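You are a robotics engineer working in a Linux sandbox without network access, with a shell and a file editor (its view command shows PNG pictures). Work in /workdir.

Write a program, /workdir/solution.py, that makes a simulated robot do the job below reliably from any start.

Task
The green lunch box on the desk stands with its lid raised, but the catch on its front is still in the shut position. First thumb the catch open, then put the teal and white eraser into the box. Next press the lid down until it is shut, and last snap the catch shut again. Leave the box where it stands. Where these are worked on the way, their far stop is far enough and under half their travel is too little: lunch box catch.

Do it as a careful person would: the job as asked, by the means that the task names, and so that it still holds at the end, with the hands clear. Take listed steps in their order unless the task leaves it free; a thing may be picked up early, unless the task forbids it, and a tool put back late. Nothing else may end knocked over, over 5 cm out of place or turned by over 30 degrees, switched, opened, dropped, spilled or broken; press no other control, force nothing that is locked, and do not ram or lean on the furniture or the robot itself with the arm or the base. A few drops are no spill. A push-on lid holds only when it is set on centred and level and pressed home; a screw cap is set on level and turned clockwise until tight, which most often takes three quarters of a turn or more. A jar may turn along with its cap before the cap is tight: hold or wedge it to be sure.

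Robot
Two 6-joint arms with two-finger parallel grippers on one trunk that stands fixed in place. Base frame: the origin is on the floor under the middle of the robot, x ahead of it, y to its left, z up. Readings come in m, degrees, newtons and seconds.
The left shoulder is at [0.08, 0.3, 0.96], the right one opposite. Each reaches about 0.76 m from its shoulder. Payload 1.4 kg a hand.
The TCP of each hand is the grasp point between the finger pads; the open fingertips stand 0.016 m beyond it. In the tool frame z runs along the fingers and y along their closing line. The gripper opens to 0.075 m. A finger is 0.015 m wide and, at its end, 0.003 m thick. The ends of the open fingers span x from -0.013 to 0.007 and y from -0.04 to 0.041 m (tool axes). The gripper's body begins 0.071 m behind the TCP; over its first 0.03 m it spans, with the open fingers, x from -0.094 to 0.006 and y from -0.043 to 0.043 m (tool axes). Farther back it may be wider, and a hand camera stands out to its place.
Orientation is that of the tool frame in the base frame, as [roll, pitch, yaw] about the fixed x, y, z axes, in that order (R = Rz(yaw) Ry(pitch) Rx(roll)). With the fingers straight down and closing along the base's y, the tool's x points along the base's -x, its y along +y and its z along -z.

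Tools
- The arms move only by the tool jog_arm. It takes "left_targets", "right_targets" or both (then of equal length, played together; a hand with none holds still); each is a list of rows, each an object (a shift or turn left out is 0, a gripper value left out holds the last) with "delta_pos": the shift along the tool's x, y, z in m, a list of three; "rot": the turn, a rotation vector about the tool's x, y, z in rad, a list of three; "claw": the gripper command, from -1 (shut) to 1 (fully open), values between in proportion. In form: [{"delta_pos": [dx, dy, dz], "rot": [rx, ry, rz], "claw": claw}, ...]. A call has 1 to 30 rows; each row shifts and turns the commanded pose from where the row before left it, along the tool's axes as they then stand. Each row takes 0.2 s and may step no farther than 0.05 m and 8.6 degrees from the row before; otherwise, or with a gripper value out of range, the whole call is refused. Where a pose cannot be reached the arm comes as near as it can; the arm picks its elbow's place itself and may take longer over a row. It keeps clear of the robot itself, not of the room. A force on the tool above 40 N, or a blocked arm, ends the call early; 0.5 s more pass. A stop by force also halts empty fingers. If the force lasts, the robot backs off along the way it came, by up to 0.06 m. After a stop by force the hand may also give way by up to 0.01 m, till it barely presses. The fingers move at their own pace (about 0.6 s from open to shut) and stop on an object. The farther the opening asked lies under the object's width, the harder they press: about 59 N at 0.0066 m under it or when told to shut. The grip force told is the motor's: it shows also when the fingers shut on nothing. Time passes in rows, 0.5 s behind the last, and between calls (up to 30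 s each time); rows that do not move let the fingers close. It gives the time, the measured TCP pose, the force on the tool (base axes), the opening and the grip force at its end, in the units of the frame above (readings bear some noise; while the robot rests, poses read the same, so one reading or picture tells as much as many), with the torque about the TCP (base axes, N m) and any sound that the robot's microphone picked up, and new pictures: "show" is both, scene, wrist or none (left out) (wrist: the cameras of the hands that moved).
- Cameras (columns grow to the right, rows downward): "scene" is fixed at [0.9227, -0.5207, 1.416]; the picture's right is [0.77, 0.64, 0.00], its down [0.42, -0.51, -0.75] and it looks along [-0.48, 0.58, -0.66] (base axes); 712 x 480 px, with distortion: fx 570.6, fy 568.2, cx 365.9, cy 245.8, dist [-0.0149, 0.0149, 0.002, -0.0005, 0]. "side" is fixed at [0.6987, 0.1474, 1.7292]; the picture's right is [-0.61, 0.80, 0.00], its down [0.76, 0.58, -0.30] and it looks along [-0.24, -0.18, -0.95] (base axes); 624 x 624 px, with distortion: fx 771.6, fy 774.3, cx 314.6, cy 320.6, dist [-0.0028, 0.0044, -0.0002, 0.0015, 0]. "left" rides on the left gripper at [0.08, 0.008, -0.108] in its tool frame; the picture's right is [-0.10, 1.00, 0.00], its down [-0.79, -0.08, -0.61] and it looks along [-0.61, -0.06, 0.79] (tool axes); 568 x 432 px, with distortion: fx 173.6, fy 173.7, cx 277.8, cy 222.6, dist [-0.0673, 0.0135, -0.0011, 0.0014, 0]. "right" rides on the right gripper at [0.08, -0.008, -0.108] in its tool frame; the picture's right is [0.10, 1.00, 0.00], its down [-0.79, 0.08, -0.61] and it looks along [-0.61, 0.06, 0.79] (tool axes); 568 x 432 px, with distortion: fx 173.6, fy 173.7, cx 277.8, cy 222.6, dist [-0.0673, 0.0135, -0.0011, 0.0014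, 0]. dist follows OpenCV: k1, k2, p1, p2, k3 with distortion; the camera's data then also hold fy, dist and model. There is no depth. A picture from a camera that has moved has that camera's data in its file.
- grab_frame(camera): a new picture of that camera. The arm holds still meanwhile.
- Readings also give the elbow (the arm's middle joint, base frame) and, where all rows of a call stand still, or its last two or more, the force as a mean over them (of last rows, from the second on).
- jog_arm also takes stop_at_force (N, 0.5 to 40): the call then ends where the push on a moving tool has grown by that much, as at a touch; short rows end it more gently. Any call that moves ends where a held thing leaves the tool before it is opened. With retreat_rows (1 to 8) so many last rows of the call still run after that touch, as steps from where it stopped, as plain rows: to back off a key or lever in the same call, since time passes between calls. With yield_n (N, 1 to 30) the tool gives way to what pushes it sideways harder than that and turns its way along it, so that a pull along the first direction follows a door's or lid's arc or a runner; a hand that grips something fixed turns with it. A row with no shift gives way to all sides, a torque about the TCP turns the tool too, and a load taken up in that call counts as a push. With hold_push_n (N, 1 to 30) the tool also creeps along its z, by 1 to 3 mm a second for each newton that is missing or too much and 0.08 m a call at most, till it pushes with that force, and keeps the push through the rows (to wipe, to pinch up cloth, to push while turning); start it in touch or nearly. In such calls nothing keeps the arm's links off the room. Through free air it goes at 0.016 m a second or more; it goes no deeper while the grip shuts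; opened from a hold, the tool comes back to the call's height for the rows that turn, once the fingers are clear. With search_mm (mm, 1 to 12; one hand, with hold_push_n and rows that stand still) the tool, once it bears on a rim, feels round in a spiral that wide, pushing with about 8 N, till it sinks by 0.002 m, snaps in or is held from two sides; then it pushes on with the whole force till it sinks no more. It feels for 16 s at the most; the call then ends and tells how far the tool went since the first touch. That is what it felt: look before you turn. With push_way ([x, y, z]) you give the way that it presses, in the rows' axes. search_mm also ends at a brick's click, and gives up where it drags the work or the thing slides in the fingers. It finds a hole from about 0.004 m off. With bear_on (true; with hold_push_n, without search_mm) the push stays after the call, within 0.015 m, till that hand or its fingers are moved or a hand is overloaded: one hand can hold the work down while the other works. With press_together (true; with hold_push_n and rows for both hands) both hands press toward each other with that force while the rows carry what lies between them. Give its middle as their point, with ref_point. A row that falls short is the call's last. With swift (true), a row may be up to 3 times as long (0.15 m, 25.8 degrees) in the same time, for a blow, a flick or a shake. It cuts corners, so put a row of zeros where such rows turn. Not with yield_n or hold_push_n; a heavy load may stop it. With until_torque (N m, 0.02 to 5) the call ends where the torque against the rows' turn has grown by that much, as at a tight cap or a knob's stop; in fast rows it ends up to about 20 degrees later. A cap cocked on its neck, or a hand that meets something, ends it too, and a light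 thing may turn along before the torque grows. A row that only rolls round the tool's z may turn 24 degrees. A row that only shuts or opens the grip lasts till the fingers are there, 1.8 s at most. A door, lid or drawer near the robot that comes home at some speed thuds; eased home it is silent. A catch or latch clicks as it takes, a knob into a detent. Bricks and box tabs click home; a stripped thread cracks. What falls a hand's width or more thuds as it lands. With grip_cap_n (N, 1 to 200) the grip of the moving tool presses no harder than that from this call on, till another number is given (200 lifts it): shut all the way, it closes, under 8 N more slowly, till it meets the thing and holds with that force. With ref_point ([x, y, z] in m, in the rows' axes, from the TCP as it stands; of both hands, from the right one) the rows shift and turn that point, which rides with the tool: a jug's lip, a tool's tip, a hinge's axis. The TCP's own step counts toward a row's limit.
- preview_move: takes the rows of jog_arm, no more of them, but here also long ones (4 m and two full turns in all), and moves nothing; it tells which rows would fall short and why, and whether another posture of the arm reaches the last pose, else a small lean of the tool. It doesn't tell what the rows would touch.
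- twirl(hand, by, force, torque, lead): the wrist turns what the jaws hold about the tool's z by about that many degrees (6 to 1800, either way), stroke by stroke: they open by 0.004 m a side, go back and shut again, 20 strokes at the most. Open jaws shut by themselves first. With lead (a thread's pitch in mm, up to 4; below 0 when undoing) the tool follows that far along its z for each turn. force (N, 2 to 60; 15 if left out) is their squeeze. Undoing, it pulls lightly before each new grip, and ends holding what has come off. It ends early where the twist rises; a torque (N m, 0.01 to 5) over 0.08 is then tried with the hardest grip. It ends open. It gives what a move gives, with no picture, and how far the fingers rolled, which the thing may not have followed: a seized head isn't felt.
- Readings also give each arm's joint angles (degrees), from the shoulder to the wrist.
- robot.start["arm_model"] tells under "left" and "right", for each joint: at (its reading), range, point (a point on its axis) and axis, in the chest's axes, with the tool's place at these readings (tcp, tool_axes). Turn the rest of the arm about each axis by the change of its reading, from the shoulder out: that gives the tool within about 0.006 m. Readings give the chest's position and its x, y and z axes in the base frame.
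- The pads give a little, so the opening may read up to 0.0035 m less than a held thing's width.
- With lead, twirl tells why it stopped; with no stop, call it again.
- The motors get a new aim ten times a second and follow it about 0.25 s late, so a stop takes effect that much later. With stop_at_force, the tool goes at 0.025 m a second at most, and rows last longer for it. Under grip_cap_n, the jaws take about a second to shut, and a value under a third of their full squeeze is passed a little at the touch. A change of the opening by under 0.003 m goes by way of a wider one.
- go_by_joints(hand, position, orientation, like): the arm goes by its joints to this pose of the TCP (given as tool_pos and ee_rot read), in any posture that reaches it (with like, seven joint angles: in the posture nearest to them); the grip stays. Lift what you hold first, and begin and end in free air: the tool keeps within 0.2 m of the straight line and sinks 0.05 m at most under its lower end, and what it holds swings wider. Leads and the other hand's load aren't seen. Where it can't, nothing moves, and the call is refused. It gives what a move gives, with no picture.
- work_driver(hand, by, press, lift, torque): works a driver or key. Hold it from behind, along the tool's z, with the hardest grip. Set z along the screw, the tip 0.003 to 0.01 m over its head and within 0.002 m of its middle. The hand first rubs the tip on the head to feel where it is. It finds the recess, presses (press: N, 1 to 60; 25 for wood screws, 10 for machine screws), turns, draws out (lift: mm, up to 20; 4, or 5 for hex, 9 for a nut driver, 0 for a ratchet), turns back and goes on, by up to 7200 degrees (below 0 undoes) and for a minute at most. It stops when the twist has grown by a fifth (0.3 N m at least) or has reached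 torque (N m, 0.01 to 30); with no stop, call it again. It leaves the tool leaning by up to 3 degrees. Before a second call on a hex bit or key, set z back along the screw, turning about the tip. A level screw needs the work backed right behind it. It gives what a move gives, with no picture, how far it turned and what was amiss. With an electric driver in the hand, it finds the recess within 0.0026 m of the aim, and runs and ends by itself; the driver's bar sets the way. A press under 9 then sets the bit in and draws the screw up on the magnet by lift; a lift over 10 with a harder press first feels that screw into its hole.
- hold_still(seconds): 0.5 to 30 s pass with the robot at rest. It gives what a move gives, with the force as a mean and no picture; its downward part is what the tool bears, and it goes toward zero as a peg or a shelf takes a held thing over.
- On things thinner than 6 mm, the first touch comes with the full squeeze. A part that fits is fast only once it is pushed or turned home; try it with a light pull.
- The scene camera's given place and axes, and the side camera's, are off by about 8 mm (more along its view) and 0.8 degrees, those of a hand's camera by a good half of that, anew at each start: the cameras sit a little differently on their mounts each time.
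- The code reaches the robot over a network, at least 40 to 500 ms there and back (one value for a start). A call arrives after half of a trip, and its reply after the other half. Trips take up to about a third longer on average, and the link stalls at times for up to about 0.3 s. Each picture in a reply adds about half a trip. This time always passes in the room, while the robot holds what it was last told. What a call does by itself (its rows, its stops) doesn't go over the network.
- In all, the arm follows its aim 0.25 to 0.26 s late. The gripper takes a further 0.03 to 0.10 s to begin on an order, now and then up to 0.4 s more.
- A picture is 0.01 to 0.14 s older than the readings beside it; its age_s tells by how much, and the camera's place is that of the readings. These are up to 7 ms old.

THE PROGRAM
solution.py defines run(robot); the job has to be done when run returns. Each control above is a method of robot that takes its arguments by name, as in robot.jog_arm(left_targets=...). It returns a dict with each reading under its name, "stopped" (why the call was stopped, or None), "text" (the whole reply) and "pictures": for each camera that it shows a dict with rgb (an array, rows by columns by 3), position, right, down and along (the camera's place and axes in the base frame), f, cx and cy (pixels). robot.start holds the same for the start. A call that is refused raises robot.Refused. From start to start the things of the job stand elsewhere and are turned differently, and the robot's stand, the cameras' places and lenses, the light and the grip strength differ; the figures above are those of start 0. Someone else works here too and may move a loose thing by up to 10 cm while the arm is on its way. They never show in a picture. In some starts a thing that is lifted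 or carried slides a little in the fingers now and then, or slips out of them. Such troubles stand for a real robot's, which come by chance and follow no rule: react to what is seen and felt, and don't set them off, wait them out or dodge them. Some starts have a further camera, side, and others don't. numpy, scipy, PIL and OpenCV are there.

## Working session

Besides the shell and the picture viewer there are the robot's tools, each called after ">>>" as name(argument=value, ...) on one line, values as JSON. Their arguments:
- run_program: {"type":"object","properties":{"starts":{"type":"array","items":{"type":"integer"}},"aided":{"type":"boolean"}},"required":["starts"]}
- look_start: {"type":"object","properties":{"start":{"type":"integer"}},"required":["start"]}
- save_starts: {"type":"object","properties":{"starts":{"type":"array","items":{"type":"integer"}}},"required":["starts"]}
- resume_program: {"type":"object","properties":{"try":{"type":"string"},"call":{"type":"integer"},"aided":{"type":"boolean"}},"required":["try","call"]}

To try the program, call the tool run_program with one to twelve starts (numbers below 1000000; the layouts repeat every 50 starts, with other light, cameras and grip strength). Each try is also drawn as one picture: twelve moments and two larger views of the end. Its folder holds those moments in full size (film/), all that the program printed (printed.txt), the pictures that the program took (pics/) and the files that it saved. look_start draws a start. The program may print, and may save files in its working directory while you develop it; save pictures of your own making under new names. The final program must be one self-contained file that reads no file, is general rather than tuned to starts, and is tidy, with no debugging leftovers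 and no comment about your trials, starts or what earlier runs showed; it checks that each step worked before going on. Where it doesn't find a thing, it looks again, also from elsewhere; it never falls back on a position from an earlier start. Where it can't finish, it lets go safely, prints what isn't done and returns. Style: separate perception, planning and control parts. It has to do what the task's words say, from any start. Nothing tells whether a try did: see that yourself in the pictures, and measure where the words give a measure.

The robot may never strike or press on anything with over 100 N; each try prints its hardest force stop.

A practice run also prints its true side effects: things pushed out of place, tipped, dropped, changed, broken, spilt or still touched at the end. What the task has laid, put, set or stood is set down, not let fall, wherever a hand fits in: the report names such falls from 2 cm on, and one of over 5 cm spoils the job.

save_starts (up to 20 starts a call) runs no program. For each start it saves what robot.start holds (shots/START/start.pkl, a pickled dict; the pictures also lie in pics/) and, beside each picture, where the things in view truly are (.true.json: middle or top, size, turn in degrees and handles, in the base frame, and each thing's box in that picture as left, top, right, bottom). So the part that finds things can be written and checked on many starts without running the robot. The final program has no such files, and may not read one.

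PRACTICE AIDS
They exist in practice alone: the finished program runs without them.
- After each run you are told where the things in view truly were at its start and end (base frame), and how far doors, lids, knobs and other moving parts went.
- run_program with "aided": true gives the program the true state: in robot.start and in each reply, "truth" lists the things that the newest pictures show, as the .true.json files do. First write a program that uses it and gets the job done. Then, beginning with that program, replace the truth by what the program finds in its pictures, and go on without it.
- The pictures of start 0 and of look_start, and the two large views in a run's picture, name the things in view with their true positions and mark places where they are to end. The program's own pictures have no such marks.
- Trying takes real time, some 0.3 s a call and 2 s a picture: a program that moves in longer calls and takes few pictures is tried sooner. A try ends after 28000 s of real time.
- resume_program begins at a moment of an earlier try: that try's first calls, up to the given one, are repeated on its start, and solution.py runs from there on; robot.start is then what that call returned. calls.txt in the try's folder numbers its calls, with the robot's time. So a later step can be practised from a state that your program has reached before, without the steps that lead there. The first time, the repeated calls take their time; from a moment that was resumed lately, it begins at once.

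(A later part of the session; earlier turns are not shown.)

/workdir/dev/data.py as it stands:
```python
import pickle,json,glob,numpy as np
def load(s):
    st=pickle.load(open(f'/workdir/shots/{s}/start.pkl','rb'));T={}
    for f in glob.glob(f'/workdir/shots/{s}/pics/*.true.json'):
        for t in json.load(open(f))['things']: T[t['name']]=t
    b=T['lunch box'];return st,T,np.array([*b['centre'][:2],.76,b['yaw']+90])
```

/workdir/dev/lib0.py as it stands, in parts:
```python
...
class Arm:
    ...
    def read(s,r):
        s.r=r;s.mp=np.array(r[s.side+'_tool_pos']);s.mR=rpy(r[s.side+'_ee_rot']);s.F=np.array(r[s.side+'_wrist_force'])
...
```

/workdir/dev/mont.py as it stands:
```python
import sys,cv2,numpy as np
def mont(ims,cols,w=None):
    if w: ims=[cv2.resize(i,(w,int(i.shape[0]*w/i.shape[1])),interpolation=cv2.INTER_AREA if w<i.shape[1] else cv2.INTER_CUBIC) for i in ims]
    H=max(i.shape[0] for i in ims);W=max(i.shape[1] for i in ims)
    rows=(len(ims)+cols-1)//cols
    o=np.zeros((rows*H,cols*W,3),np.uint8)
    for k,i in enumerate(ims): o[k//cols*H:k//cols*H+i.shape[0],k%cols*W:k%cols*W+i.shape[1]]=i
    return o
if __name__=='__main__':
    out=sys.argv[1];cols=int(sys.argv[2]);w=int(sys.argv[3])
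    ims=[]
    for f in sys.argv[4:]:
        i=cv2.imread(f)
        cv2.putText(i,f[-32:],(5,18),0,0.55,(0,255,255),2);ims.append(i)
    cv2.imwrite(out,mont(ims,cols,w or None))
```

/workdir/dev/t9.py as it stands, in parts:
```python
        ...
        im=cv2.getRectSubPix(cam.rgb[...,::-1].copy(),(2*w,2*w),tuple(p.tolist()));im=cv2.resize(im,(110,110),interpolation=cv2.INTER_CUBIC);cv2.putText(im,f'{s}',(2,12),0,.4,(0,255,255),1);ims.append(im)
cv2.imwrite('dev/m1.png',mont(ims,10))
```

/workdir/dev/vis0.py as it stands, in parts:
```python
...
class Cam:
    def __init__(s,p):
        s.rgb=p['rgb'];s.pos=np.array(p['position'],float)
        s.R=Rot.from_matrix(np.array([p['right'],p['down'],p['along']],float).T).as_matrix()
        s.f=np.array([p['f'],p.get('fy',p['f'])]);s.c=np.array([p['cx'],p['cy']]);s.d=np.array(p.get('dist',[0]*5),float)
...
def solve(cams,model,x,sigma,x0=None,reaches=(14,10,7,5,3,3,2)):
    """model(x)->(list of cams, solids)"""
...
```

```bash
mkdir -p /workdir/src; cd /workdir/src; cat > 1_models.py <<'E'
"""Open the lunch box's catch, put the eraser in, shut the lid and snap the catch shut.

Lengths are in metres, angles in degrees and forces in newtons. The box frame has its
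origin on the desk under the middle of the box, x toward the hinge, y left and z up.
"""
import itertools

import cv2
import numpy as np
from scipy.ndimage import gaussian_filter1d, map_coordinates
from scipy.spatial.transform import Rotation

SIDES = ("left", "right")
UP = np.array([0.0, 0.0, 1.0])


class GiveUp(Exception):
    """The job cannot be carried on safely."""


# --------------------------------------------------------------------------------------
# Geometry
# --------------------------------------------------------------------------------------

def turn(vector):
    """Rotation matrix of a rotation vector in radians."""
    return cv2.Rodrigues(np.array(vector, float))[0]


def turn_vector(matrix):
    return Rotation.from_matrix(matrix).as_rotvec()


def about_y(angle):
    return turn([0.0, np.radians(angle), 0.0])


def about_z(angle):
    return turn([0.0, 0.0, np.radians(angle)])


def aim(azimuth, tilt, roll=0.0):
    """Tool axes with the fingers leaning by tilt from straight down toward azimuth."""
    return about_z(azimuth) @ about_y(180.0 - tilt) @ about_z(roll)


def unit(vectors):
    return vectors / (np.linalg.norm(vectors, axis=-1, keepdims=True) + 1e-12)


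def millimetres(*values):
    return np.array(values, float) / 1000.0


class Pose:
    """A rigid placement: origin p and axes R."""

    def __init__(self, p, R):
        self.p, self.R = np.array(p, float), R

    @classmethod
    def putting(cls, point, target, R):
        """The pose with axes R that puts its own point at target."""
        return cls(target - R @ point, R)

    def __matmul__(self, other):
        return Pose(self.out(other.p), self.R @ other.R)

    def out(self, points):
        return np.asarray(points) @ self.R.T + self.p

    def into(self, points):
        return (points - self.p) @ self.R

    def inverse(self):
        return Pose(-self.p @ self.R, self.R.T)

    def shifted(self, shift):
        return Pose(self.p + shift, self.R)

    def nudged(self, change):
        """Shifted by change[:3] and turned about its origin by change[3:] radians."""
        return Pose(self.p + change[:3], turn(change[3:]) @ self.R)

    def toward(self, other, share):
        swing = turn(share * turn_vector(other.R @ self.R.T))
        return Pose(self.p + share * (other.p - self.p), swing @ self.R)

    def gap(self, other):
        """Distance and angle to another pose."""
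        angle = np.linalg.norm(turn_vector(other.R @ self.R.T))
        return np.linalg.norm(other.p - self.p), np.degrees(angle)


def cuboid(low, high):
    return np.array(list(itertools.product(*zip(low, high))), float)


def rounded_ring(half_x, half_y, radius, z):
    """Points along a level rectangle with round corners."""
    points = []
    for quarter, (sx, sy) in enumerate([(1, 1), (-1, 1), (-1, -1), (1, -1)]):
        for angle in np.radians(90 * quarter + np.linspace(0, 90, 7)):
            points.append([sx * (half_x - radius) + radius * np.cos(angle),
                           sy * (half_y - radius) + radius * np.sin(angle), z])
    return np.array(points)


# --------------------------------------------------------------------------------------
# Models of the things and of the robot
# --------------------------------------------------------------------------------------

DESK_HEIGHT = 0.76
FLOOR, RIM, LID_TOP = millimetres(2.5, 43, 74)
HINGE, PIVOT = millimetres(71, 0, 44), millimetres(-72, 0, 30)
LID_TRAVEL, CATCH_TRAVEL = 105.0, 80.0
BODY = np.vstack([rounded_ring(69, 105, 25, 43), rounded_ring(62.9, 98.9, 24, 6),
                  rounded_ring(60, 96, 20, 0)]) / 1000
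LID_PARTS = [np.vstack([rounded_ring(68.5, 105, 25, 45.2), rounded_ring(65.6, 102, 22, 68.2),
                        rounded_ring(58, 94.4, 19, 73.8)]) / 1000 - millimetres(1.2, 0, 0),
             cuboid((-75.3, -32.7, 47.2), (-66, 32.7, 52.2)) / 1000]
CATCH_PARTS = [cuboid((-78, -15.8, 28), (-76, 15.8, 59.4)) / 1000,
               cuboid((-85.8, -15.8, 57.4), (-71.2, 15.8, 59.4)) / 1000]

ERASER_LENGTH, ERASER_WIDTH, ERASER_HEIGHT = millimetres(62, 22, 12)
SLEEVE_FROM, SLEEVE_TO = millimetres(-30.5, 9.5)

FULL_OPENING = 0.075
TIP = millimetres(1, 0, 15)
FINGER_EDGES = [(millimetres(-3.8, -0.5, 14.8), millimetres(-44.6, 1.7, -28), 14),
                (millimetres(6, 2.7, 13.8), millimetres(5.8, 7.5, -12.1), 6),
                (millimetres(5.8, 7.5, -12.1), millimetres(7, 24.4, -55.2), 10)]


def lid_pose(angle):
    return Pose.putting(HINGE, HINGE, about_y(angle))


def catch_pose(angle):
    return Pose.putting(PIVOT, PIVOT, about_y(-angle))


def box_solids(lid, catch):
    """Corners of the convex parts of the box, in the box frame."""
    lid, catch = lid_pose(lid), catch_pose(catch)
    return [BODY] + [lid.out(p) for p in LID_PARTS] + [catch.out(p) for p in CATCH_PARTS]


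def beads(first, last, count):
    """Spheres (x, y, z, radius) strung between two that are given in millimetres."""
    return np.linspace(first, last, count) / 1000


FINGER = np.vstack([beads((3, 1.5, 14, 2), (2, 4, -12, 4), 6),
                    beads((1, 5, -18, 5), (-4, 12, -58, 12), 5),
                    beads((-3, 1.5, 14, 2), (-43, 3, -28, 3), 8),
                    beads((-46, 5, -35, 5), (-72, 12, -60, 12), 4),
                    beads((-15, 5, -18, 5), (-40, 12, -58, 12), 4)])
PALM = np.vstack([beads((-80, y, -86, 17), (-8, y, -86, 17), 4) for y in (-32, 0, 32)])
WRIST = beads((-44, 0, -125, 34), (-44, 0, -230, 50), 4)
CAMERA_STALK = np.vstack([beads((-10, 0, -120, 8), (70, 0, -118, 8), 6),
                          millimetres(87, 0, -117, 20)])


def finger_spheres(opening):
    finger = FINGER + [0, opening / 2, 0, 0]
    return [finger, finger * [1, -1, 1, 1]]


def placed(pose, spheres):
    return np.c_[pose.out(spheres[:, :3]), spheres[:, 3]]


class Chain:
    """Kinematics of one arm, in the base frame."""

    JOINTS = [0, 1, 3, 4, 5, 6]

    def __init__(self, start, side):
        model = start["arm_model"][side]
        chest = Pose(start["chest position"], np.array(start["chest axes"]).T)
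        self.side = side
        self.zero = np.array(model["at"])[self.JOINTS]
        self.limits = np.array(model["range"])[self.JOINTS]
        self.axes = unit(np.array(model["axis"])[self.JOINTS] @ chest.R.T)
        self.points = chest.out(np.array(model["point"])[self.JOINTS])
        axes = Rotation.from_matrix(np.array(model["tool_axes"]).T).as_matrix()
        self.tool = chest @ Pose(model["tcp"], axes)

    def frames(self, q):
        """The tool's pose, and each joint's axis with a point on it."""
        R, p, axes, points = np.eye(3), np.zeros(3), [], []
        for axis, point, angle in zip(self.axes, self.points, np.radians(q - self.zero)):
            axes.append(R @ axis)
            points.append(R @ point + p)
            R = R @ turn(axis * angle)
            p = points[-1] - R @ point
        return Pose(p, R) @ self.tool, np.array(axes), np.array(points)

    def forward(self, q):
        return self.frames(q)[0]

    def inverse(self, pose, q):
        """Joint angles near q that come closest to a pose, and what they miss it by."""
        for _ in range(40):
            tool, axes, points = self.frames(q)
            error = np.r_[pose.p - tool.p, 0.2 * turn_vector(pose.R @ tool.R.T)]
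            if np.linalg.norm(error) < 2e-5:
                break
            J = np.r_[np.cross(axes, tool.p - points).T, 0.2 * axes.T]
            step = np.degrees(J.T @ np.linalg.solve(J @ J.T + 5e-5 * np.eye(6), error))
            step *= min(1.0, 25.0 / np.abs(step).max())
            q, before = np.clip(q + step, *self.limits.T), q
            if np.abs(q - before).max() < 1e-3:
                break
        return q, np.linalg.norm(error)

    def tip_levers(self, q):
        """Joint torques per newton at the fingertips."""
        tool, axes, points = self.frames(q)
        return np.cross(axes, tool.out(TIP) - points)

    def link_spheres(self, q):
        points = self.frames(q)[2]
        return [np.c_[np.linspace(points[k], points[k + 1], 6), np.full(6, 0.04)]
                for k in (1, 2)]

    def azimuth(self, point):
        """Bearing of a point from the arm's base."""
        x, y = point[:2] - self.points[0, :2]
        return np.degrees(np.arctan2(y, x))

    def read_tool(self, reading):
        axes = Rotation.from_euler("xyz", reading[self.side + "_ee_rot"], degrees=True)
        return Pose(reading[self.side + "_tool_pos"], axes.as_matrix())

    def read_joints(self, reading):
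        rough = np.array(reading[self.side + "_joint angles"])[self.JOINTS]
        return self.inverse(self.read_tool(reading), rough)[0]


E
cat > 2_perception.py <<'E'
# --------------------------------------------------------------------------------------
# Perception
# --------------------------------------------------------------------------------------

def tint(rgb, colour):
    """How green or teal each pixel is: in grey levels, and relative to its brightness."""
    r, g, b = np.moveaxis(rgb.astype(np.float32), -1, 0)
    if colour == "green":
        strength = g - np.maximum(r, b)
    else:
        strength = g - r - 1.5 * np.maximum(0, np.abs(b - g) - 0.15 * g)
    return strength, strength / (g + 15)


class View:
    """One picture with its lens, its stated pose and the arms' readings."""

    def __init__(self, name, picture, joints, openings):
        self.name, self.joints, self.openings = name, joints, openings
        self.rgb = picture["rgb"]
        axes = np.array([picture["right"], picture["down"], picture["along"]]).T
        self.stated = Pose(picture["position"], Rotation.from_matrix(axes).as_matrix())
        self.focal = np.array([picture["f"], picture.get("fy", picture["f"])])
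        self.centre = np.array([picture["cx"], picture["cy"]])
        self.distortion = np.array(picture.get("dist", np.zeros(5)), float)
        self.tints = {colour: tint(self.rgb, colour) for colour in ("green", "teal")}
        self.free = np.ones(self.rgb.shape[:2], bool)

    def project(self, camera, points):
        """Pixels of points; those beside or behind the camera land outside the picture."""
        local = camera.into(points)
        depth = np.maximum(local[:, 2], np.hypot(local[:, 0], local[:, 1]) / 3.0 + 1e-6)
        x, y = local[:, 0] / depth, local[:, 1] / depth
        k1, k2, p1, p2, k3 = self.distortion
        r = x * x + y * y
        gain = 1 + r * (k1 + r * (k2 + r * k3))
        bent = np.c_[x * gain + 2 * p1 * x * y + p2 * (r + 2 * x * x),
                     y * gain + 2 * p2 * x * y + p1 * (r + 2 * y * y)]
        return bent * self.focal + self.centre

    def paint(self, camera, solids):
        """Mask of the pixels that convex solids cover."""
        mask = np.zeros(self.free.shape, np.uint8)
        for corners in solids:
            if camera.into(corners)[:, 2].max() > 0.01:
                pixels = np.round(16 * self.project(camera, corners)).astype(np.int32)
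                cv2.fillConvexPoly(mask, cv2.convexHull(pixels), 1, shift=4)
        return mask.view(bool)

    def shows(self, pixels):
        """Which pixels lie in the picture and are not covered by the robot."""
        return map_coordinates(self.free, pixels.T[::-1], order=0)


def cross_sections(image, pixels, normals, offsets):
    at = pixels[:, None] + offsets[None, :, None] * normals[:, None]
    return map_coordinates(image, [at[..., 1], at[..., 0]], order=1, cval=np.nan)


def normals_of(pixels, further):
    along = unit(further - pixels)
    return np.c_[along[:, 1], -along[:, 0]]


def peak_offsets(slope, score, offsets):
    """Sub-pixel place of the slope's peak where each row scores best, and that score."""
    rows, best = np.arange(len(slope)), np.clip(score.argmax(1), 1, len(offsets) - 2)
    a, b, c = slope[rows, best - 1], slope[rows, best], slope[rows, best + 1]
    share = np.clip(0.5 * (a - c) / np.minimum(a - 2 * b + c, -1e-6), -1, 1)
    return offsets[best] + share * (offsets[1] - offsets[0]), score[rows, best]


def robust_step(residuals, x, prior, covariance, free, noise, outlier):
    """One Gauss-Newton step on x[free] under a Gaussian prior: state, covariance, rest."""
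    r, spread = residuals(x), np.sqrt(np.diag(covariance))
    J = np.zeros((len(r), len(x)))
    for k in free:
        J[:, k] = (residuals(x + 0.01 * spread[k] * np.eye(len(x))[k]) - r) / 0.01
    information = np.linalg.inv(covariance / np.outer(spread, spread))
    step = np.zeros(len(x))
    for _ in range(5):
        weight = 1 / (1 + ((r + J @ step) / outlier) ** 2) / noise ** 2
        after = np.linalg.inv(J.T @ (J * weight[:, None]) + information)
        step = -after @ (J.T @ (weight * r) + information @ ((x - prior) / spread))
    return x + step * spread, after * np.outer(spread, spread), r + J @ step


class Outline:
    """Points along the silhouette of a union of convex solids, as a camera sees it."""

    SPACING = 4.0

    def __init__(self, view, camera, solids):
        samples, fences = [], []
        for corners in solids:
            rays = unit(corners - camera.p)
            ahead = unit(rays.mean(0))
            down = unit(np.cross(ahead, camera.R[:, 0]))
            flat = rays @ np.array([np.cross(down, ahead), down, ahead]).T
            flat = flat[:, :2] / np.maximum(flat[:, 2:], 0.02)
            first = cv2.convexHull(flat.astype(np.float32), returnPoints=False).ravel()
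            second = np.roll(first, -1)
            fence = np.cross(rays[first], rays[second])
            length = np.r_[0, np.cumsum(np.linalg.norm(fence, axis=1) * view.focal[0])]
            at = np.arange(self.SPACING / 2, length[-1], self.SPACING)
            k = np.searchsorted(length, at) - 1
            samples.append((first[k], second[k], (at - length[k]) / np.diff(length)[k]))
            fences.append(unit(fence))
        starts = np.cumsum([0] + [len(corners) for corners in solids])
        self.first = np.concatenate([s[0] + n for s, n in zip(samples, starts)])
        self.second = np.concatenate([s[1] + n for s, n in zip(samples, starts)])
        self.share = np.concatenate([s[2] for s in samples])
        owner = np.repeat(np.arange(len(solids)), [len(s[0]) for s in samples])
        points = self.points(solids)
        keep, rays = view.shows(view.project(camera, points)), unit(points - camera.p)
        for k, fence in enumerate(fences):
            keep &= (owner == k) | ((rays @ fence.T).min(1) < -1.0 / view.focal[0])
        self.keep(keep)
        self.count = keep.sum()

    def keep(self, chosen):
        self.first, self.second = self.first[chosen], self.second[chosen]
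        self.share = self.share[chosen]

    def points(self, solids, further=0.0):
        corners, share = np.vstack(solids), self.share[:, None] + further
        return corners[self.first] * (1 - share) + corners[self.second] * share

    def match(self, view, camera, solids, colour, reach):
        """Keep the points that have the colour's edge within reach, and note the edges."""
        pixels = view.project(camera, self.points(solids))
        normals = normals_of(pixels, view.project(camera, self.points(solids, 0.01)))
        offsets = np.arange(-reach - 3, reach + 3.01, 0.5)
        strength, relative = (cross_sections(image, pixels, normals, offsets)
                              for image in view.tints[colour])
        slope = -gaussian_filter1d(np.nan_to_num(strength), 1.5, axis=1, order=1)[:, 6:-6]
        inside, outside, offsets = relative[:, :-12], relative[:, 12:], offsets[6:-6]
        level = 0.1 if colour == "green" else 0.16
        border = (inside > level) & (outside < level) & (inside - outside > 0.1)
        score = border * slope * np.exp(-0.5 * (offsets / reach) ** 2)
        found, score = peak_offsets(slope, score, offsets)
        edges = pixels + found[:, None] * normals
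        good = (score > 0.7) & view.shows(edges)
        self.keep(good)
        self.edges, self.normals = edges[good], normals[good]

    def misses(self, view, camera, solids):
        pixels = view.project(camera, self.points(solids))
        return ((pixels - self.edges) * self.normals).sum(1)


def finger_edge_points(opening, further=0.0):
    points = np.vstack([a + (b - a) * (np.linspace(0.08, 0.92, count)[:, None] + further)
                        for a, b, count in FINGER_EDGES]) + [0, opening / 2, 0]
    return np.vstack([points, points * [1, -1, 1]])


def calibrate_mount(views, stated):
    """A hand camera's pose in its tool frame, from its fingers at several openings."""
    points = [finger_edge_points(view.openings[view.name]) for view in views]
    images = [np.sqrt(view.rgb.astype(np.float32) + 5) for view in views]

    def finger_slopes(k, camera, offsets):
        view = views[k]
        pixels = view.project(camera, points[k])
        further = finger_edge_points(view.openings[view.name], 0.01)
        normals = normals_of(pixels, view.project(camera, further))
        slopes = np.nan_to_num(np.linalg.norm(
            [[gaussian_filter1d(cross_sections(image[..., c], pixels, normals, offsets),
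                                1.5, axis=1, order=1) for c in range(3)]
             for image in images], axis=1))
        background = np.median(np.delete(slopes, k, axis=0), axis=0)
        return pixels, normals, slopes[k], np.maximum(slopes[k] - background, 0)

    offsets = np.arange(-45, 45.01, 0.5)
    grid = np.array(list(itertools.product(np.arange(-0.016, 0.0161, 0.001), repeat=3)))
    score = np.zeros(len(grid))
    for k, view in enumerate(views):
        pixels, normals, _, own = finger_slopes(k, stated, offsets)
        rates = np.array([((view.project(stated.shifted(shift), points[k]) - pixels)
                           * normals).sum(1) / 0.001 for shift in 0.001 * np.eye(3)])
        index = np.clip(np.round(2 * (grid @ rates - offsets[0])), 0, len(offsets) - 1)
        score += (own / (own + 0.15))[np.arange(len(own)), index.astype(int)].mean(1)

    x = np.r_[grid[score.argmax()], 0, 0, 0]
    covariance = np.diag([0.005] * 3 + [0.005] * 3) ** 2
    offsets = np.arange(-5, 5.01, 0.5)
    for _ in range(5):
        marks = []
        for k in range(len(views)):
            pixels, normals, slope, own = finger_slopes(k, stated.nudged(x), offsets)
            found, score = peak_offsets(slope, own * np.exp(-0.5 * (offsets / 2.5) ** 2),
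                                        offsets)
            marks.append((pixels + found[:, None] * normals, normals, score > 0.04))

        def residuals(x):
            return np.concatenate(
                [((view.project(stated.nudged(x), at) - edges) * normals).sum(1)[good]
                 for view, at, (edges, normals, good) in zip(views, points, marks)])

        x = robust_step(residuals, x, np.zeros(6), covariance, range(6), 1.0, 0.7)[0]
    return stated.nudged(x)


class World:
    """A joint Gaussian estimate of the box, the eraser and the arms' and cameras' errors."""

    BOX, LID, CATCH, ERASER = [0, 1, 2, 3], 4, 5, [6, 7, 8]
    ERRORS = {"left": list(range(9, 18)), "right": list(range(18, 27)),
              "scene": list(range(27, 33)), "side": list(range(33, 39))}
    ARM_SPREAD = [0.7, 0.7, 0.7, 2.0, 2.0, 2.0, 0.003, 0.003, 0.003]
    CAMERA_SPREAD = [0.008, 0.008, 0.008, 0.012, 0.012, 0.012]

    def __init__(self, chains):
        self.chains, self.mounts = chains, {}
        self.eraser_section = (ERASER_WIDTH, ERASER_HEIGHT)
        self.x = np.zeros(39)
        self.x[2], self.x[self.LID] = DESK_HEIGHT, 75.0
        self.P = np.diag([0.05, 0.05, 0.004, 20, 10, 10, 0.05, 0.05, 20]
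                         + 2 * self.ARM_SPREAD + 2 * self.CAMERA_SPREAD) ** 2

    @property
    def lid(self):
        return self.x[self.LID]

    @property
    def catch(self):
        return self.x[self.CATCH]

    @property
    def desk(self):
        return self.x[2]

    @property
    def box_yaw(self):
        return self.x[3]

    @property
    def eraser_yaw(self):
        return self.x[8]

    def box(self, x=None):
        x = self.x if x is None else x
        return Pose(x[:3], about_z(x[3]))

    def eraser(self, x=None):
        x = self.x if x is None else x
        return Pose([x[6], x[7], x[2]], about_z(x[8]))

    def tool(self, side, q, x=None):
        """Where a tool truly is when its joints read q."""
        error = (self.x if x is None else x)[self.ERRORS[side]]
        return self.chains[side].forward(q + error[:6]).shifted(error[6:])

    def joints_for(self, side, pose, near):
        """The joint readings at which a tool truly has a pose, and what they miss it by."""
        error = self.x[self.ERRORS[side]]
        q, miss = self.chains[side].inverse(pose.shifted(-error[6:]), near + error[:6])
        return q - error[:6], miss

    def camera(self, view, x=None):
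        x = self.x if x is None else x
        if view.name in SIDES:
            return self.tool(view.name, view.joints[view.name], x) @ self.mounts[view.name]
        return view.stated.nudged(x[self.ERRORS[view.name]])

    def loosen(self, index, spread):
        self.P[index, index] += np.square(spread)

    def arm_moved(self, side, change):
        travel = np.abs(change)
        self.loosen(self.ERRORS[side], np.r_[0.05 + 0.01 * travel,
                                             np.full(3, 2e-4 + 1e-5 * travel.sum())])

    def box_touched(self):
        self.loosen(self.BOX, [0.004, 0.004, 0.0, 2.0])

    def mask_robot(self, view):
        """Mark the pixels in which an arm may hide the things."""
        parts, rim = [], np.vstack([np.eye(3), -np.eye(3)])
        for side in SIDES:
            tool = self.tool(side, view.joints[side])
            hand = finger_spheres(view.openings[side]) + [PALM, WRIST[:2]]
            if side != view.name:
                hand += [WRIST, CAMERA_STALK]
                parts += self.chains[side].link_spheres(view.joints[side])
            parts += [placed(tool, spheres) for spheres in hand]
        solids = [(part[:, None, :3] + (part[:, None, 3:] + 0.002) * rim).reshape(-1, 3)
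                  for part in parts]
        view.free = ~view.paint(self.camera(view), solids)

    def box_shape(self, x, eye=None):
        box = self.box(x)
        return [box.out(corners) for corners in box_solids(x[self.LID], x[self.CATCH])]

    def sleeve_shape(self, x, eye):
        """The faces of the eraser's teal sleeve that are turned toward an eye."""
        width, height = self.eraser_section
        faces = [cuboid((SLEEVE_FROM, -width / 2, height), (SLEEVE_TO, width / 2, height))]
        across = self.eraser().into(eye)[1]
        if abs(across) > width:
            y = np.sign(across) * width / 2
            faces.append(cuboid((SLEEVE_FROM, y, 0), (SLEEVE_TO, y, height)))
        return [self.eraser(x).out(face) for face in faces]

    def fit(self, views, shape, colour, free, reaches):
        """Pull the estimate onto the colour's edges; gives each view's share of hits."""
        prior, covariance = self.x.copy(), self.P
        free = sorted(set(free).union(*(self.ERRORS[view.name] for view in views)))
        eyes = [self.camera(view).p for view in views]
        for reach in reaches:
            outlines = []
            for view, eye in zip(views, eyes):
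                camera, solids = self.camera(view), shape(self.x, eye)
                outlines.append(Outline(view, camera, solids))
                outlines[-1].match(view, camera, solids, colour, reach)

            def misses(x):
                return [outline.misses(view, self.camera(view, x), shape(x, eye))
                        for outline, view, eye in zip(outlines, views, eyes)]

            self.x, self.P, _ = robust_step(
                lambda x: np.concatenate(misses(x)), self.x, prior, covariance, free,
                max(1.0, reach / 3), 0.25 * reach)
        return [np.sum(np.abs(miss) < 1.5) / outline.count if outline.count >= 10 else np.nan
                for miss, outline in zip(misses(self.x), outlines)]

    def green_cover(self, views):
        """A function of the state that scores how well the box covers the green areas."""
        maps = []
        for view in views:
            camera = self.camera(view)
            area = (np.linalg.norm(camera.p - self.box().p) / view.focal[0]) ** 2
            worth = np.where(view.tints["green"][1] > 0.1, area, -0.7 * area) * view.free
            maps.append((view, camera, worth))
        return lambda x: sum(worth[view.paint(camera, self.box_shape(x))].sum()
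                             for view, camera, worth in maps)

    def scan(self, cover, index, values):
        """Set one number of the state to the value that covers best, if that is a gain."""
        trials = np.repeat(self.x[None], len(values) + 1, axis=0)
        trials[1:, index] = values
        self.x = max(trials, key=cover)

    def track_box(self, views, hinges=True):
        """Update the estimate of a box that is about where it was; tells if it fits."""
        before = self.x.copy(), self.P.copy()
        self.loosen(self.BOX + [self.LID, self.CATCH], [0.001, 0.001, 0.0, 0.3, 8.0, 8.0])
        loose = self.P
        for view in views:
            self.mask_robot(view)
        if hinges:
            self.scan(self.green_cover(views), self.LID, np.linspace(0, LID_TRAVEL, 15))
        free = self.BOX + [self.LID, self.CATCH]
        hits = self.fit(views, self.box_shape, "green", free, (25, 18, 12, 8, 5, 3, 3, 2))
        if hinges:
            self.scan(self.green_cover(views), self.CATCH, np.linspace(0, CATCH_TRAVEL, 17))
            self.P = loose
            hits = self.fit(views, self.box_shape, "green", free, (4, 3, 2))
        self.x[self.LID] = np.clip(self.lid, 0, LID_TRAVEL)
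        self.x[self.CATCH] = np.clip(self.catch, 0, CATCH_TRAVEL)
        self.hits = hits
        seen = [share for share in hits if np.isfinite(share)]
        if seen and np.mean(seen) > 0.5:
            return True
        self.x, self.P = before
        return False

    def desk_grid(self, height, pitch):
        """Points of the work area on a level above the desk, as rows of a map."""
        x, y = np.meshgrid(np.arange(0.25, 0.90, pitch), np.arange(-0.55, 0.55, pitch),
                           indexing="ij")
        return np.dstack([x, y, np.full(x.shape, self.desk + height)])

    def from_above(self, view, grid, image):
        """An image laid out on a level grid of points."""
        pixels = view.project(self.camera(view), grid.reshape(-1, 3)).astype(np.float32)
        return cv2.remap(image.astype(np.float32), pixels.reshape(*grid.shape[:2], 2), None,
                         cv2.INTER_LINEAR)

    def find_box(self, views):
        """Search the whole work area for the box; tells if it was found."""
        before = self.x.copy(), self.P.copy()
        grid, votes = self.desk_grid(0.06, 0.01), 0.0
        for view in views:
            self.mask_robot(view)
            votes += self.from_above(view, grid, view.tints["green"][1] > 0.1)
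        votes = cv2.GaussianBlur(votes, (0, 0), 5)
        for _ in range(3):
            cell = np.unravel_index(votes.argmax(), votes.shape)
            votes[np.linalg.norm(grid - grid[cell], axis=2) < 0.1] = 0
            self.x[[0, 1, 3]] = *grid[cell][:2], 0.0
            cover = self.green_cover(views)
            for size in (0.02, 0.01, 0.005):
                steps = size * np.arange(-4, 5)
                for index, scale in ((0, 1), (1, 1), (3, 500), (0, 1), (1, 1)):
                    self.scan(cover, index, self.x[index] + scale * steps)
                self.scan(cover, self.LID, np.linspace(0, LID_TRAVEL, 15))
            self.loosen(self.BOX, [0.02, 0.02, 0.0, 10.0])
            if self.track_box(views):
                return True
            self.x, self.P = before[0].copy(), before[1].copy()
        return False

    def eraser_sightings(self, view):
        """Places (score, x, y, yaw) where a view shows a teal sleeve with a white end."""
        self.mask_robot(view)
        pitch = 0.002
        grid = self.desk_grid(0.8 * ERASER_HEIGHT, pitch)
        teal = self.from_above(view, grid, np.clip(view.tints["teal"][1], -0.15, 0.35))
        light = self.from_above(view, grid, np.log(view.rgb.min(2) + 20.0))
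        free = self.from_above(view, grid, view.free)
        span = pitch * np.arange(-24, 25)
        patch = np.dstack(np.meshgrid(span, span, indexing="ij"))
        best, best_yaw = np.zeros(free.shape), np.zeros(free.shape)
        for yaw in range(0, 360, 15):
            along, across = np.moveaxis(patch @ about_z(yaw)[:2, :2], -1, 0)
            beyond = np.maximum(np.abs(along) - ERASER_LENGTH / 2,
                                np.abs(across) - ERASER_WIDTH / 2)
            sleeve = (beyond < 0) & (along < SLEEVE_TO)
            end = (beyond < -0.002) & (along > SLEEVE_TO + 0.002)
            around = (beyond > 0.004) & (beyond < 0.014)

            def mean(image, region):
                return cv2.filter2D(image, -1, (region / region.sum()).astype(np.float32))

            colour = mean(teal, sleeve) - np.maximum(mean(teal, around), mean(teal, end))
            white = mean(light, end) - 0.5 * (mean(light, sleeve) + mean(light, around))
            score = np.maximum(colour, 0) * np.clip(0.3 + 2 * white, 0, 1.5)
            best_yaw[score > best] = yaw
            best = np.maximum(best, score)
        best *= free > 0.5
        sightings = []
        while best.max() > 0.03 and len(sightings) < 3:
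            cell = np.unravel_index(best.argmax(), best.shape)
            sightings.append((best[cell], *grid[cell][:2], best_yaw[cell]))
            best[np.linalg.norm(grid - grid[cell], axis=2) < 0.05] = 0
        return sightings

    def fit_eraser(self, view, sighting):
        """Refine a sighting by the sleeve's edges; gives the share of edges that fit."""
        self.x[self.ERASER] = sighting[1:]
        self.P[self.ERASER, :] = self.P[:, self.ERASER] = 0.0
        self.loosen(self.ERASER, [0.01, 0.01, 15.0])
        share = self.fit([view], self.sleeve_shape, "teal", self.ERASER, (8, 5, 4, 3, 2))[0]
        return np.nan_to_num(share)


E
cd /workdir; cat > dev/u1.py <<'E'
import sys,pickle,time,glob;sys.path.insert(0,'dev')
exec(open('src/1_models.py').read()+open('src/2_perception.py').read())
from data import load
np.set_printoptions(precision=1,suppress=True,linewidth=200)
def views(r,chains,names=None):
    J={s:c.read_joints(r) for s,c in chains.items()};O={s:r[s+'_opening'] for s in SIDES}
    return {n:View(n,p,J,O) for n,p in r['pictures'].items()}
def world(st):
    ch={s:Chain(st,s) for s in SIDES};w=World(ch);V=views(st,ch)
    for s in SIDES: w.mounts[s]=ch[s].read_tool(st).inverse()@V[s].stated
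    return w,V
E
cat > dev/u2.py <<'E'
exec(open('dev/u1.py').read())
for f in sorted(glob.glob('runs/004_*/log.pkl')):
    s=int(f.split('start')[1].split('/')[0]);st,T,x=load(s);w,V=world(st);L=pickle.load(open(f,'rb'))
    for side in SIDES:
        vs=[views(r,w.chains)[side] for _,_,r in L[:4]];out=[]
        for sub in (vs,vs[1:],vs[:3]):
            t=time.time();m=calibrate_mount(sub,w.mounts[side]);out.append(m.out(w.mounts[side].into(TIP))-TIP)
        print(s,side,(m.p-w.mounts[side].p)*1000,[(o*1000).round(1) for o in out],round(time.time()-t,2))
E
python3 dev/u2.py
```

```text
0 left [0.5 2.  4.7] [array([0.1, 1.5, 4.2]), array([0.4, 1.6, 3.7]), array([0.1, 1.4, 4.3])] 0.21
0 right [-4.2  1.7  0.6] [array([-4.5,  2. ,  0.5]), array([-4.4,  2. ,  0.4]), array([-4.5,  1.9,  0.4])] 0.22
1 left [-0.7 -4.9  2.9] [array([-1. , -4.6,  2.6]), array([-0.8, -4.6,  2.5]), array([-1. , -4.7,  2.7])] 0.26
1 right [ 2.5  2.  -2. ] [array([ 2.7,  2.2, -1.7]), array([ 2.7,  2.2, -1.5]), array([ 2.8,  2. , -1.8])] 0.28
10 left [ 5.1 -4.2 -4.5] [array([ 5. , -4.1, -3.9]), array([ 5.6, -4.2, -4.2]), array([ 5.2, -4.1, -4.4])] 0.27
10 right [-1.7  2.1 -0.5] [array([-1.5,  2.3, -0.3]), array([-1.5,  2.3, -0.5]), array([-1.6,  2.2, -0.4])] 0.21
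16 left [ 2.4  8.9 -2.7] [array([ 2.3,  8.6, -2.8]), array([ 2.4,  8.7, -3.1]), array([ 2.3,  8.7, -2.7])] 0.21
16 right [5.2 0.9 0.7] [array([4.9, 0.4, 0.5]), array([5. , 0.4, 0.5]), array([4.9, 0.4, 0.6])] 0.22
24 left [-6.   3.3 10.8] [array([-5.9,  3.2, 10.8]), array([-5.8,  3.2, 10.8]), array([-5.9,  3.2, 10.9])] 0.22
24 right [ 5.8 -3.7 -6.8] [array([ 5.9, -3.9, -6.7]), array([ 6. , -3.9, -7.2]), array([ 5.9, -3.9, -6.7])] 0.21
28 left [-7.3  3.1  4.9] [array([-7.8,  2.8,  4.9]), array([-7.7,  2.8,  4.8]), array([-7.6,  2.8,  4.7])] 0.23
28 right [ 3.   1.9 -9.4] [array([ 3. ,  2. , -9.4]), array([ 2.9,  2. , -9.3]), array([ 3. ,  2. , -9.5])] 0.24
3 left [ 2.   1.6 -1.1] [array([ 1.5,  1.5, -1.4]), array([ 1.6,  1.5, -1.6]), array([ 1.6,  1.4, -1.4])] 0.28
3 right [ 6.4 -1.4 -2.9] [array([ 6.4, -0.7, -2.7]), array([ 6.4, -0.7, -2.6]), array([ 6.5, -0.8, -3. ])] 0.22
5 left [ 1.7  0.8 -0.6] [array([ 1.5,  0.7, -0.7]), array([ 1.5,  0.6, -0.6]), array([ 1.6,  0.6, -0.7])] 0.21
5 right [ 4.3  1.1 -3.8] [array([ 4.1,  1.4, -3.9]), array([ 4.2,  1.4, -3.7]), array([ 4.1,  1.3, -3.9])] 0.24
```

```bash
cd /workdir; cat > dev/u3.py <<'E'
exec(open('dev/u1.py').read())
for s in range(int(sys.argv[1]),int(sys.argv[2])):
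    st,T,x=load(s);w,V=world(st);t=time.time()
    ok=w.find_box([V[n] for n in('scene','left','right')]);t1=time.time()-t
    e=T['eraser'];o=''
    for n in('scene','left','side'):
        S=w.eraser_sightings(V[n]);d=[np.hypot(a[1]-e['centre'][0],a[2]-e['centre'][1]) for a in S]
        o+=f' | {n[:2]} '+' '.join(f"{a[0]:.2f}{'*' if dd<.04 else ''}" for a,dd in zip(S,d))
        if S and d[0]<.04:
            sv=w.x.copy(),w.P.copy();h=w.fit_eraser(V[n],S[0]);o+=f" h{h:.1f} {((w.x[6:8]-e['centre'][:2])*1000).round(0)} {(w.x[8]-e['yaw']+90)%180-90:.0f}";w.x,w.P=sv
    print(s,ok,((w.x[:4]-x)*[1000,1000,1000,1]).round(0),w.x[4:6].round(0),(np.array(w.hits)*10).round(0),f'{t1:.0f}s',o)
E
(python3 dev/u3.py 0 18 > /tmp/a.txt 2>&1 & python3 dev/u3.py 18 35 > /tmp/b.txt 2>&1; wait); cat /tmp/a.txt /tmp/b.txt
```

```text
0 True [ 3. -2.  2. -0.] [75.  0.] [8. 7. 8.] 2s  | sc 0.25* 0.20 0.17 h0.5 [-2. -1.] 4 | le 0.11 0.11 0.11 | si 0.42* 0.22 0.19 h0.8 [4. 1.] -1
1 True [4. 1. 2. 0.] [75.  0.] [8. 8. 8.] 2s  | sc 0.46* 0.33 0.21 h0.6 [1. 4.] -1 | le 0.50* 0.11 0.11 h0.9 [3. 4.] 0 | si 0.47* 0.36 0.32 h0.9 [ 6. -2.] 0
2 True [-8.  3.  1. -0.] [75.  2.] [9. 7. 8.] 2s  | sc 0.40* 0.16 0.13 h0.7 [-9.  4.] -1 | le 0.50* 0.13 0.12 h1.0 [-9.  4.] -0 | si 0.28* 0.17 0.15 h1.0 [ 8. -4.] -0
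3 True [ 4. -1. -0.  0.] [75.  1.] [9. 8. 9.] 2s  | sc 0.49* 0.11 0.10 h0.9 [ 3. -1.] 1 | le 0.12 0.11 0.11 | si 0.33* 0.22 0.11 h0.9 [-9.  4.] 1
4 True [-5.  2. -2.  1.] [76.  0.] [9. 7. 9.] 2s  | sc 0.43* 0.21 0.14 h0.9 [-5.  8.] -3 | le 0.14 0.11 0.11 | si 0.40* 0.23 0.16 h0.9 [ 7. -3.] 0
5 True [13.  2.  2.  0.] [75.  1.] [8. 7. 9.] 2s  | sc 0.28* 0.26 0.17 h0.6 [8. 5.] 9 | le 0.45* 0.15 0.12 h0.9 [9. 2.] 4 | si 0.46* 0.25 0.20 h1.0 [ 4. -5.] 0
6 True [-10.   0.   0.   0.] [75.  1.] [9. 8. 8.] 1s  | sc 0.38* 0.14 0.11 h0.9 [-10.  -1.] 1 | le 0.15 0.11 0.10 | si 0.23* 0.21 0.21 h0.8 [-3. -1.] -1
7 True [ 5. -4. -2.  1.] [75.  0.] [8. 8. 9.] 1s  | sc 0.47* 0.23 0.19 h0.9 [ 6. -3.] -2 | le 0.47* 0.13 0.13 h0.8 [ 4. -5.] 4 | si 0.56* 0.40 0.38 h1.0 [ 4. -3.] 0
8 True [-6.  0.  1. -1.] [75.  0.] [9. 7. 8.] 3s  | sc 0.55* 0.18 0.14 h0.5 [-0.  0.] -2 | le 0.12* 0.12 0.11 h0.0 [-12.   7.] 66 | si 0.41* 0.30 0.21 h1.0 [ 7. -7.] -1
9 True [-2.  1.  0.  0.] [75.  0.] [8. 8. 8.] 1s  | sc 0.48* 0.17 0.15 h0.8 [-2.  5.] -6 | le 0.13* 0.12 0.11 h0.0 [ 9. 23.] 78 | si 0.43* 0.16 0.14 h0.8 [-5.  2.] 1
10 True [-4. -2.  0. -0.] [75.  1.] [10.  8.  8.] 1s  | sc 0.39* 0.16 0.12 h0.8 [-6. -1.] -6 | le 0.48* 0.13 0.13 h0.9 [-4.  1.] 0 | si 0.46* 0.31 0.22 h0.8 [-8.  3.] 1
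11 True [-6. -1.  3. -0.] [75.  1.] [10.  8.  5.] 2s  | sc 0.44* 0.22 0.16 h0.9 [-2.  0.] -5 | le 0.12 0.11 0.11 | si 0.44* 0.24 0.12 h1.0 [9. 1.] -0
12 True [-1. -3.  2. -1.] [75.  0.] [10.  7.  9.] 1s  | sc 0.40* 0.15 0.11 h0.6 [-1. -2.] -1 | le 0.26* 0.11 0.11 h0.0 [ 2. -5.] -36 | si 0.46* 0.14 0.13 h0.9 [ 4. 12.] -1
13 True [ 3. -1.  1. -0.] [75.  0.] [10.  7.  8.] 2s  | sc 0.50 0.45* 0.30 | le 0.11 0.11 0.09 | si 0.45* 0.24 0.15 h0.9 [10.  5.] 0
14 True [-6. -2.  2. -0.] [76.  0.] [10.  8.  8.] 2s  | sc 0.29* 0.15 0.14 h0.8 [-4. -5.] 3 | le 0.12 0.11 0.11 | si 0.47* 0.19 0.18 h0.9 [ 13. -10.] 1
15 True [ 9.  1.  2. -0.] [75.  0.] [9. 7. 9.] 2s  | sc 0.42* 0.14 0.10 h0.8 [10.  2.] 1 | le 0.23 0.18 0.14 | si 0.48* 0.43 0.29 h0.8 [4. 2.] 2
16 True [  1. -10.  -1.  -0.] [75.  5.] [ 6.  7. 10.] 2s  | sc 0.48* 0.11 0.07 h0.9 [  4. -11.] -1 | le 0.11 0.11 0.11 | si 0.45* 0.25 0.24 h0.8 [-10.  -5.] -0
17 True [ -2. -13.  -4.  -1.] [75.  1.] [7. 8. 6.] 2s  | sc 0.53* 0.08 0.08 h0.9 [  6. -14.] 1 | le 0.51* 0.11 0.09 h0.9 [  6. -11.] -6 | si 0.52* 0.13 0.11 h0.8 [7. 3.] -0
18 True [ 3.  0. -1. -1.] [76.  1.] [8. 8. 9.] 3s  | sc 0.30* 0.20 0.19 h0.9 [6. 1.] 1 | le 0.26* 0.11 0.11 h0.0 [ 0. 20.] 2 | si 0.45* 0.17 0.12 h1.0 [6. 2.] -1
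19 True [-2.  0.  3.  1.] [75.  0.] [9. 8. 8.] 2s  | sc 0.53* 0.51 0.10 h0.5 [-9.  3.] -9 | le 0.56* 0.11 0.10 h0.8 [-5.  2.] -2 | si 0.39 0.38* 0.29
20 True [-6. -5.  1. -0.] [76.  1.] [10.  8.  9.] 2s  | sc 0.53* 0.16 0.14 h0.9 [-6. -5.] -1 | le 0.12 0.12 0.11 | si 0.50* 0.23 0.20 h0.9 [ -5. -17.] -0
21 True [ 5. -1.  2.  2.] [75.  1.] [8. 7. 7.] 2s  | sc 0.27* 0.20 0.14 h0.5 [-1.  6.] -18 | le 0.47* 0.11 0.11 h0.8 [-2.  3.] 1 | si 0.29 0.26* 0.15
22 True [-11.  -1.   2.   0.] [75.  1.] [9. 7. 8.] 2s  | sc 0.47* 0.16 0.12 h0.9 [10.  6.] 2 | le 0.45* 0.12 0.12 h0.9 [-10.  -0.] -1 | si 0.43* 0.27 0.19 h0.9 [9. 1.] -4
23 True [ 0. -0.  1. -0.] [75.  0.] [10.  8.  9.] 1s  | sc 0.32* 0.14 0.13 h0.8 [2. 1.] 0 | le 0.30* 0.11 0.11 h0.4 [-0.  5.] 31 | si 0.47* 0.21 0.13 h0.9 [2. 6.] -2
24 True [-5.  1. -1.  0.] [75.  0.] [9. 9. 8.] 1s  | sc 0.46* 0.43 0.36 h0.9 [-7.  3.] -0 | le 0.44* 0.16 0.12 h1.0 [-5.  1.] 3 | si 0.26* 0.12 0.12 h0.9 [ 6. -7.] 0
25 True [ 7. -3. -1. -1.] [74.  2.] [9. 7. 7.] 1s  | sc 0.60 0.48 0.40* | le 0.36* 0.11 0.11 h0.0 [12. -5.] -4 | si 0.46* 0.13 0.11 h0.8 [2. 0.] -1
26 True [-16.  -3.  -0.  -1.] [75.  0.] [8. 8. 6.] 2s  | sc 0.52* 0.11 0.11 h1.0 [-13.  -3.] 1 | le 0.19* 0.14 0.11 h0.5 [-29. -16.] 64 | si 0.47* 0.34 0.15 h1.0 [  1. -10.] 1
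27 True [-8. -2.  2. -0.] [75.  0.] [9. 8. 8.] 1s  | sc 0.46* 0.10 0.09 h0.9 [-7. -2.] -1 | le 0.12 0.11 0.11 | si 0.49* 0.10 0.10 h0.9 [-2. -2.] -2
28 True [-4. -4. -4. -0.] [75.  0.] [8. 7. 8.] 2s  | sc 0.47 0.45* 0.18 | le 0.46* 0.36 0.23 h1.0 [ 4. -5.] -1 | si 0.45* 0.30 0.19 h0.9 [6. 0.] 0
29 True [-2.  5.  4.  1.] [75.  1.] [7. 7. 8.] 2s  | sc 0.51* 0.17 0.07 h0.6 [-4.  9.] 13 | le 0.12 0.11 0.11 | si 0.50* 0.33 0.18 h0.9 [2. 4.] -1
30 True [-3. -1.  0. -0.] [76.  0.] [10.  7.  8.] 2s  | sc 0.49* 0.10 0.09 h0.7 [-3. -3.] 7 | le 0.47* 0.12 0.11 h1.0 [ 3. -0.] -2 | si 0.44* 0.11 0.09 h1.0 [-4.  9.] 1
31 True [-16.   3.   1.  -1.] [75.  1.] [9. 9. 9.] 2s  | sc 0.45* 0.20 0.15 h0.7 [-11.   3.] -1 | le 0.51* 0.14 0.12 h0.9 [-9.  4.] -1 | si 0.46* 0.28 0.16 h0.9 [1. 5.] -0
32 True [-12.   1.   1.   1.] [75.  0.] [10.  7.  8.] 1s  | sc 0.50 0.19 0.18* | le 0.50* 0.12 0.11 h1.0 [-16.  -0.] 3 | si 0.30 0.27 0.16*
33 True [3. 4. 2. 1.] [75.  0.] [10.  7.  9.] 2s  | sc 0.42* 0.19 0.18 h0.9 [3. 9.] -6 | le 0.54* 0.11 0.11 h0.9 [-2.  6.] -3 | si 0.40* 0.28 0.23 h0.8 [-4.  1.] -0
34 True [-2.  0. -1. -1.] [76.  0.] [9. 7. 9.] 2s  | sc 0.39* 0.12 0.11 h0.8 [4. 3.] -1 | le 0.52* 0.11 0.11 h1.0 [ 3. -0.] -2 | si 0.50* 0.18 0.13 h1.0 [6. 1.] -0
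```

```bash
cd /workdir; cat > dev/u4.py <<'E'
exec(open('dev/u1.py').read())
from mont import mont
ims=[]
for s,n in[(13,'scene'),(19,'scene'),(24,'scene'),(25,'scene'),(28,'scene'),(32,'scene'),(1,'scene'),(7,'side'),(15,'side'),(28,'left'),(5,'scene'),(21,'side'),(3,'left')]:
    st,T,x=load(s);w,V=world(st);w.find_box([V[k] for k in('scene','left','right')]);e=T['eraser'];v=V[n]
    for a in w.eraser_sightings(v)[:3]:
        if np.hypot(a[1]-e['centre'][0],a[2]-e['centre'][1])>.04 and (a[0]>.25 or s==3):
            p=v.project(w.camera(v),np.array([[a[1],a[2],.77]]))[0]
            im=cv2.resize(cv2.getRectSubPix(v.rgb[...,::-1].copy(),(100,100),tuple(p.tolist())),(150,150));h=w.fit_eraser(v,a)
            cv2.putText(im,f'{s} {a[0]:.2f} h{h:.1f}',(2,12),0,.4,(0,255,255),1);cv2.putText(im,f'{a[1]:.2f} {a[2]:.2f}',(2,145),0,.4,(0,255,255),1);ims.append(im)
cv2.imwrite('dev/m1.png',mont(ims,7))
E
python3 dev/u4.py
```

```text
(no output)
```

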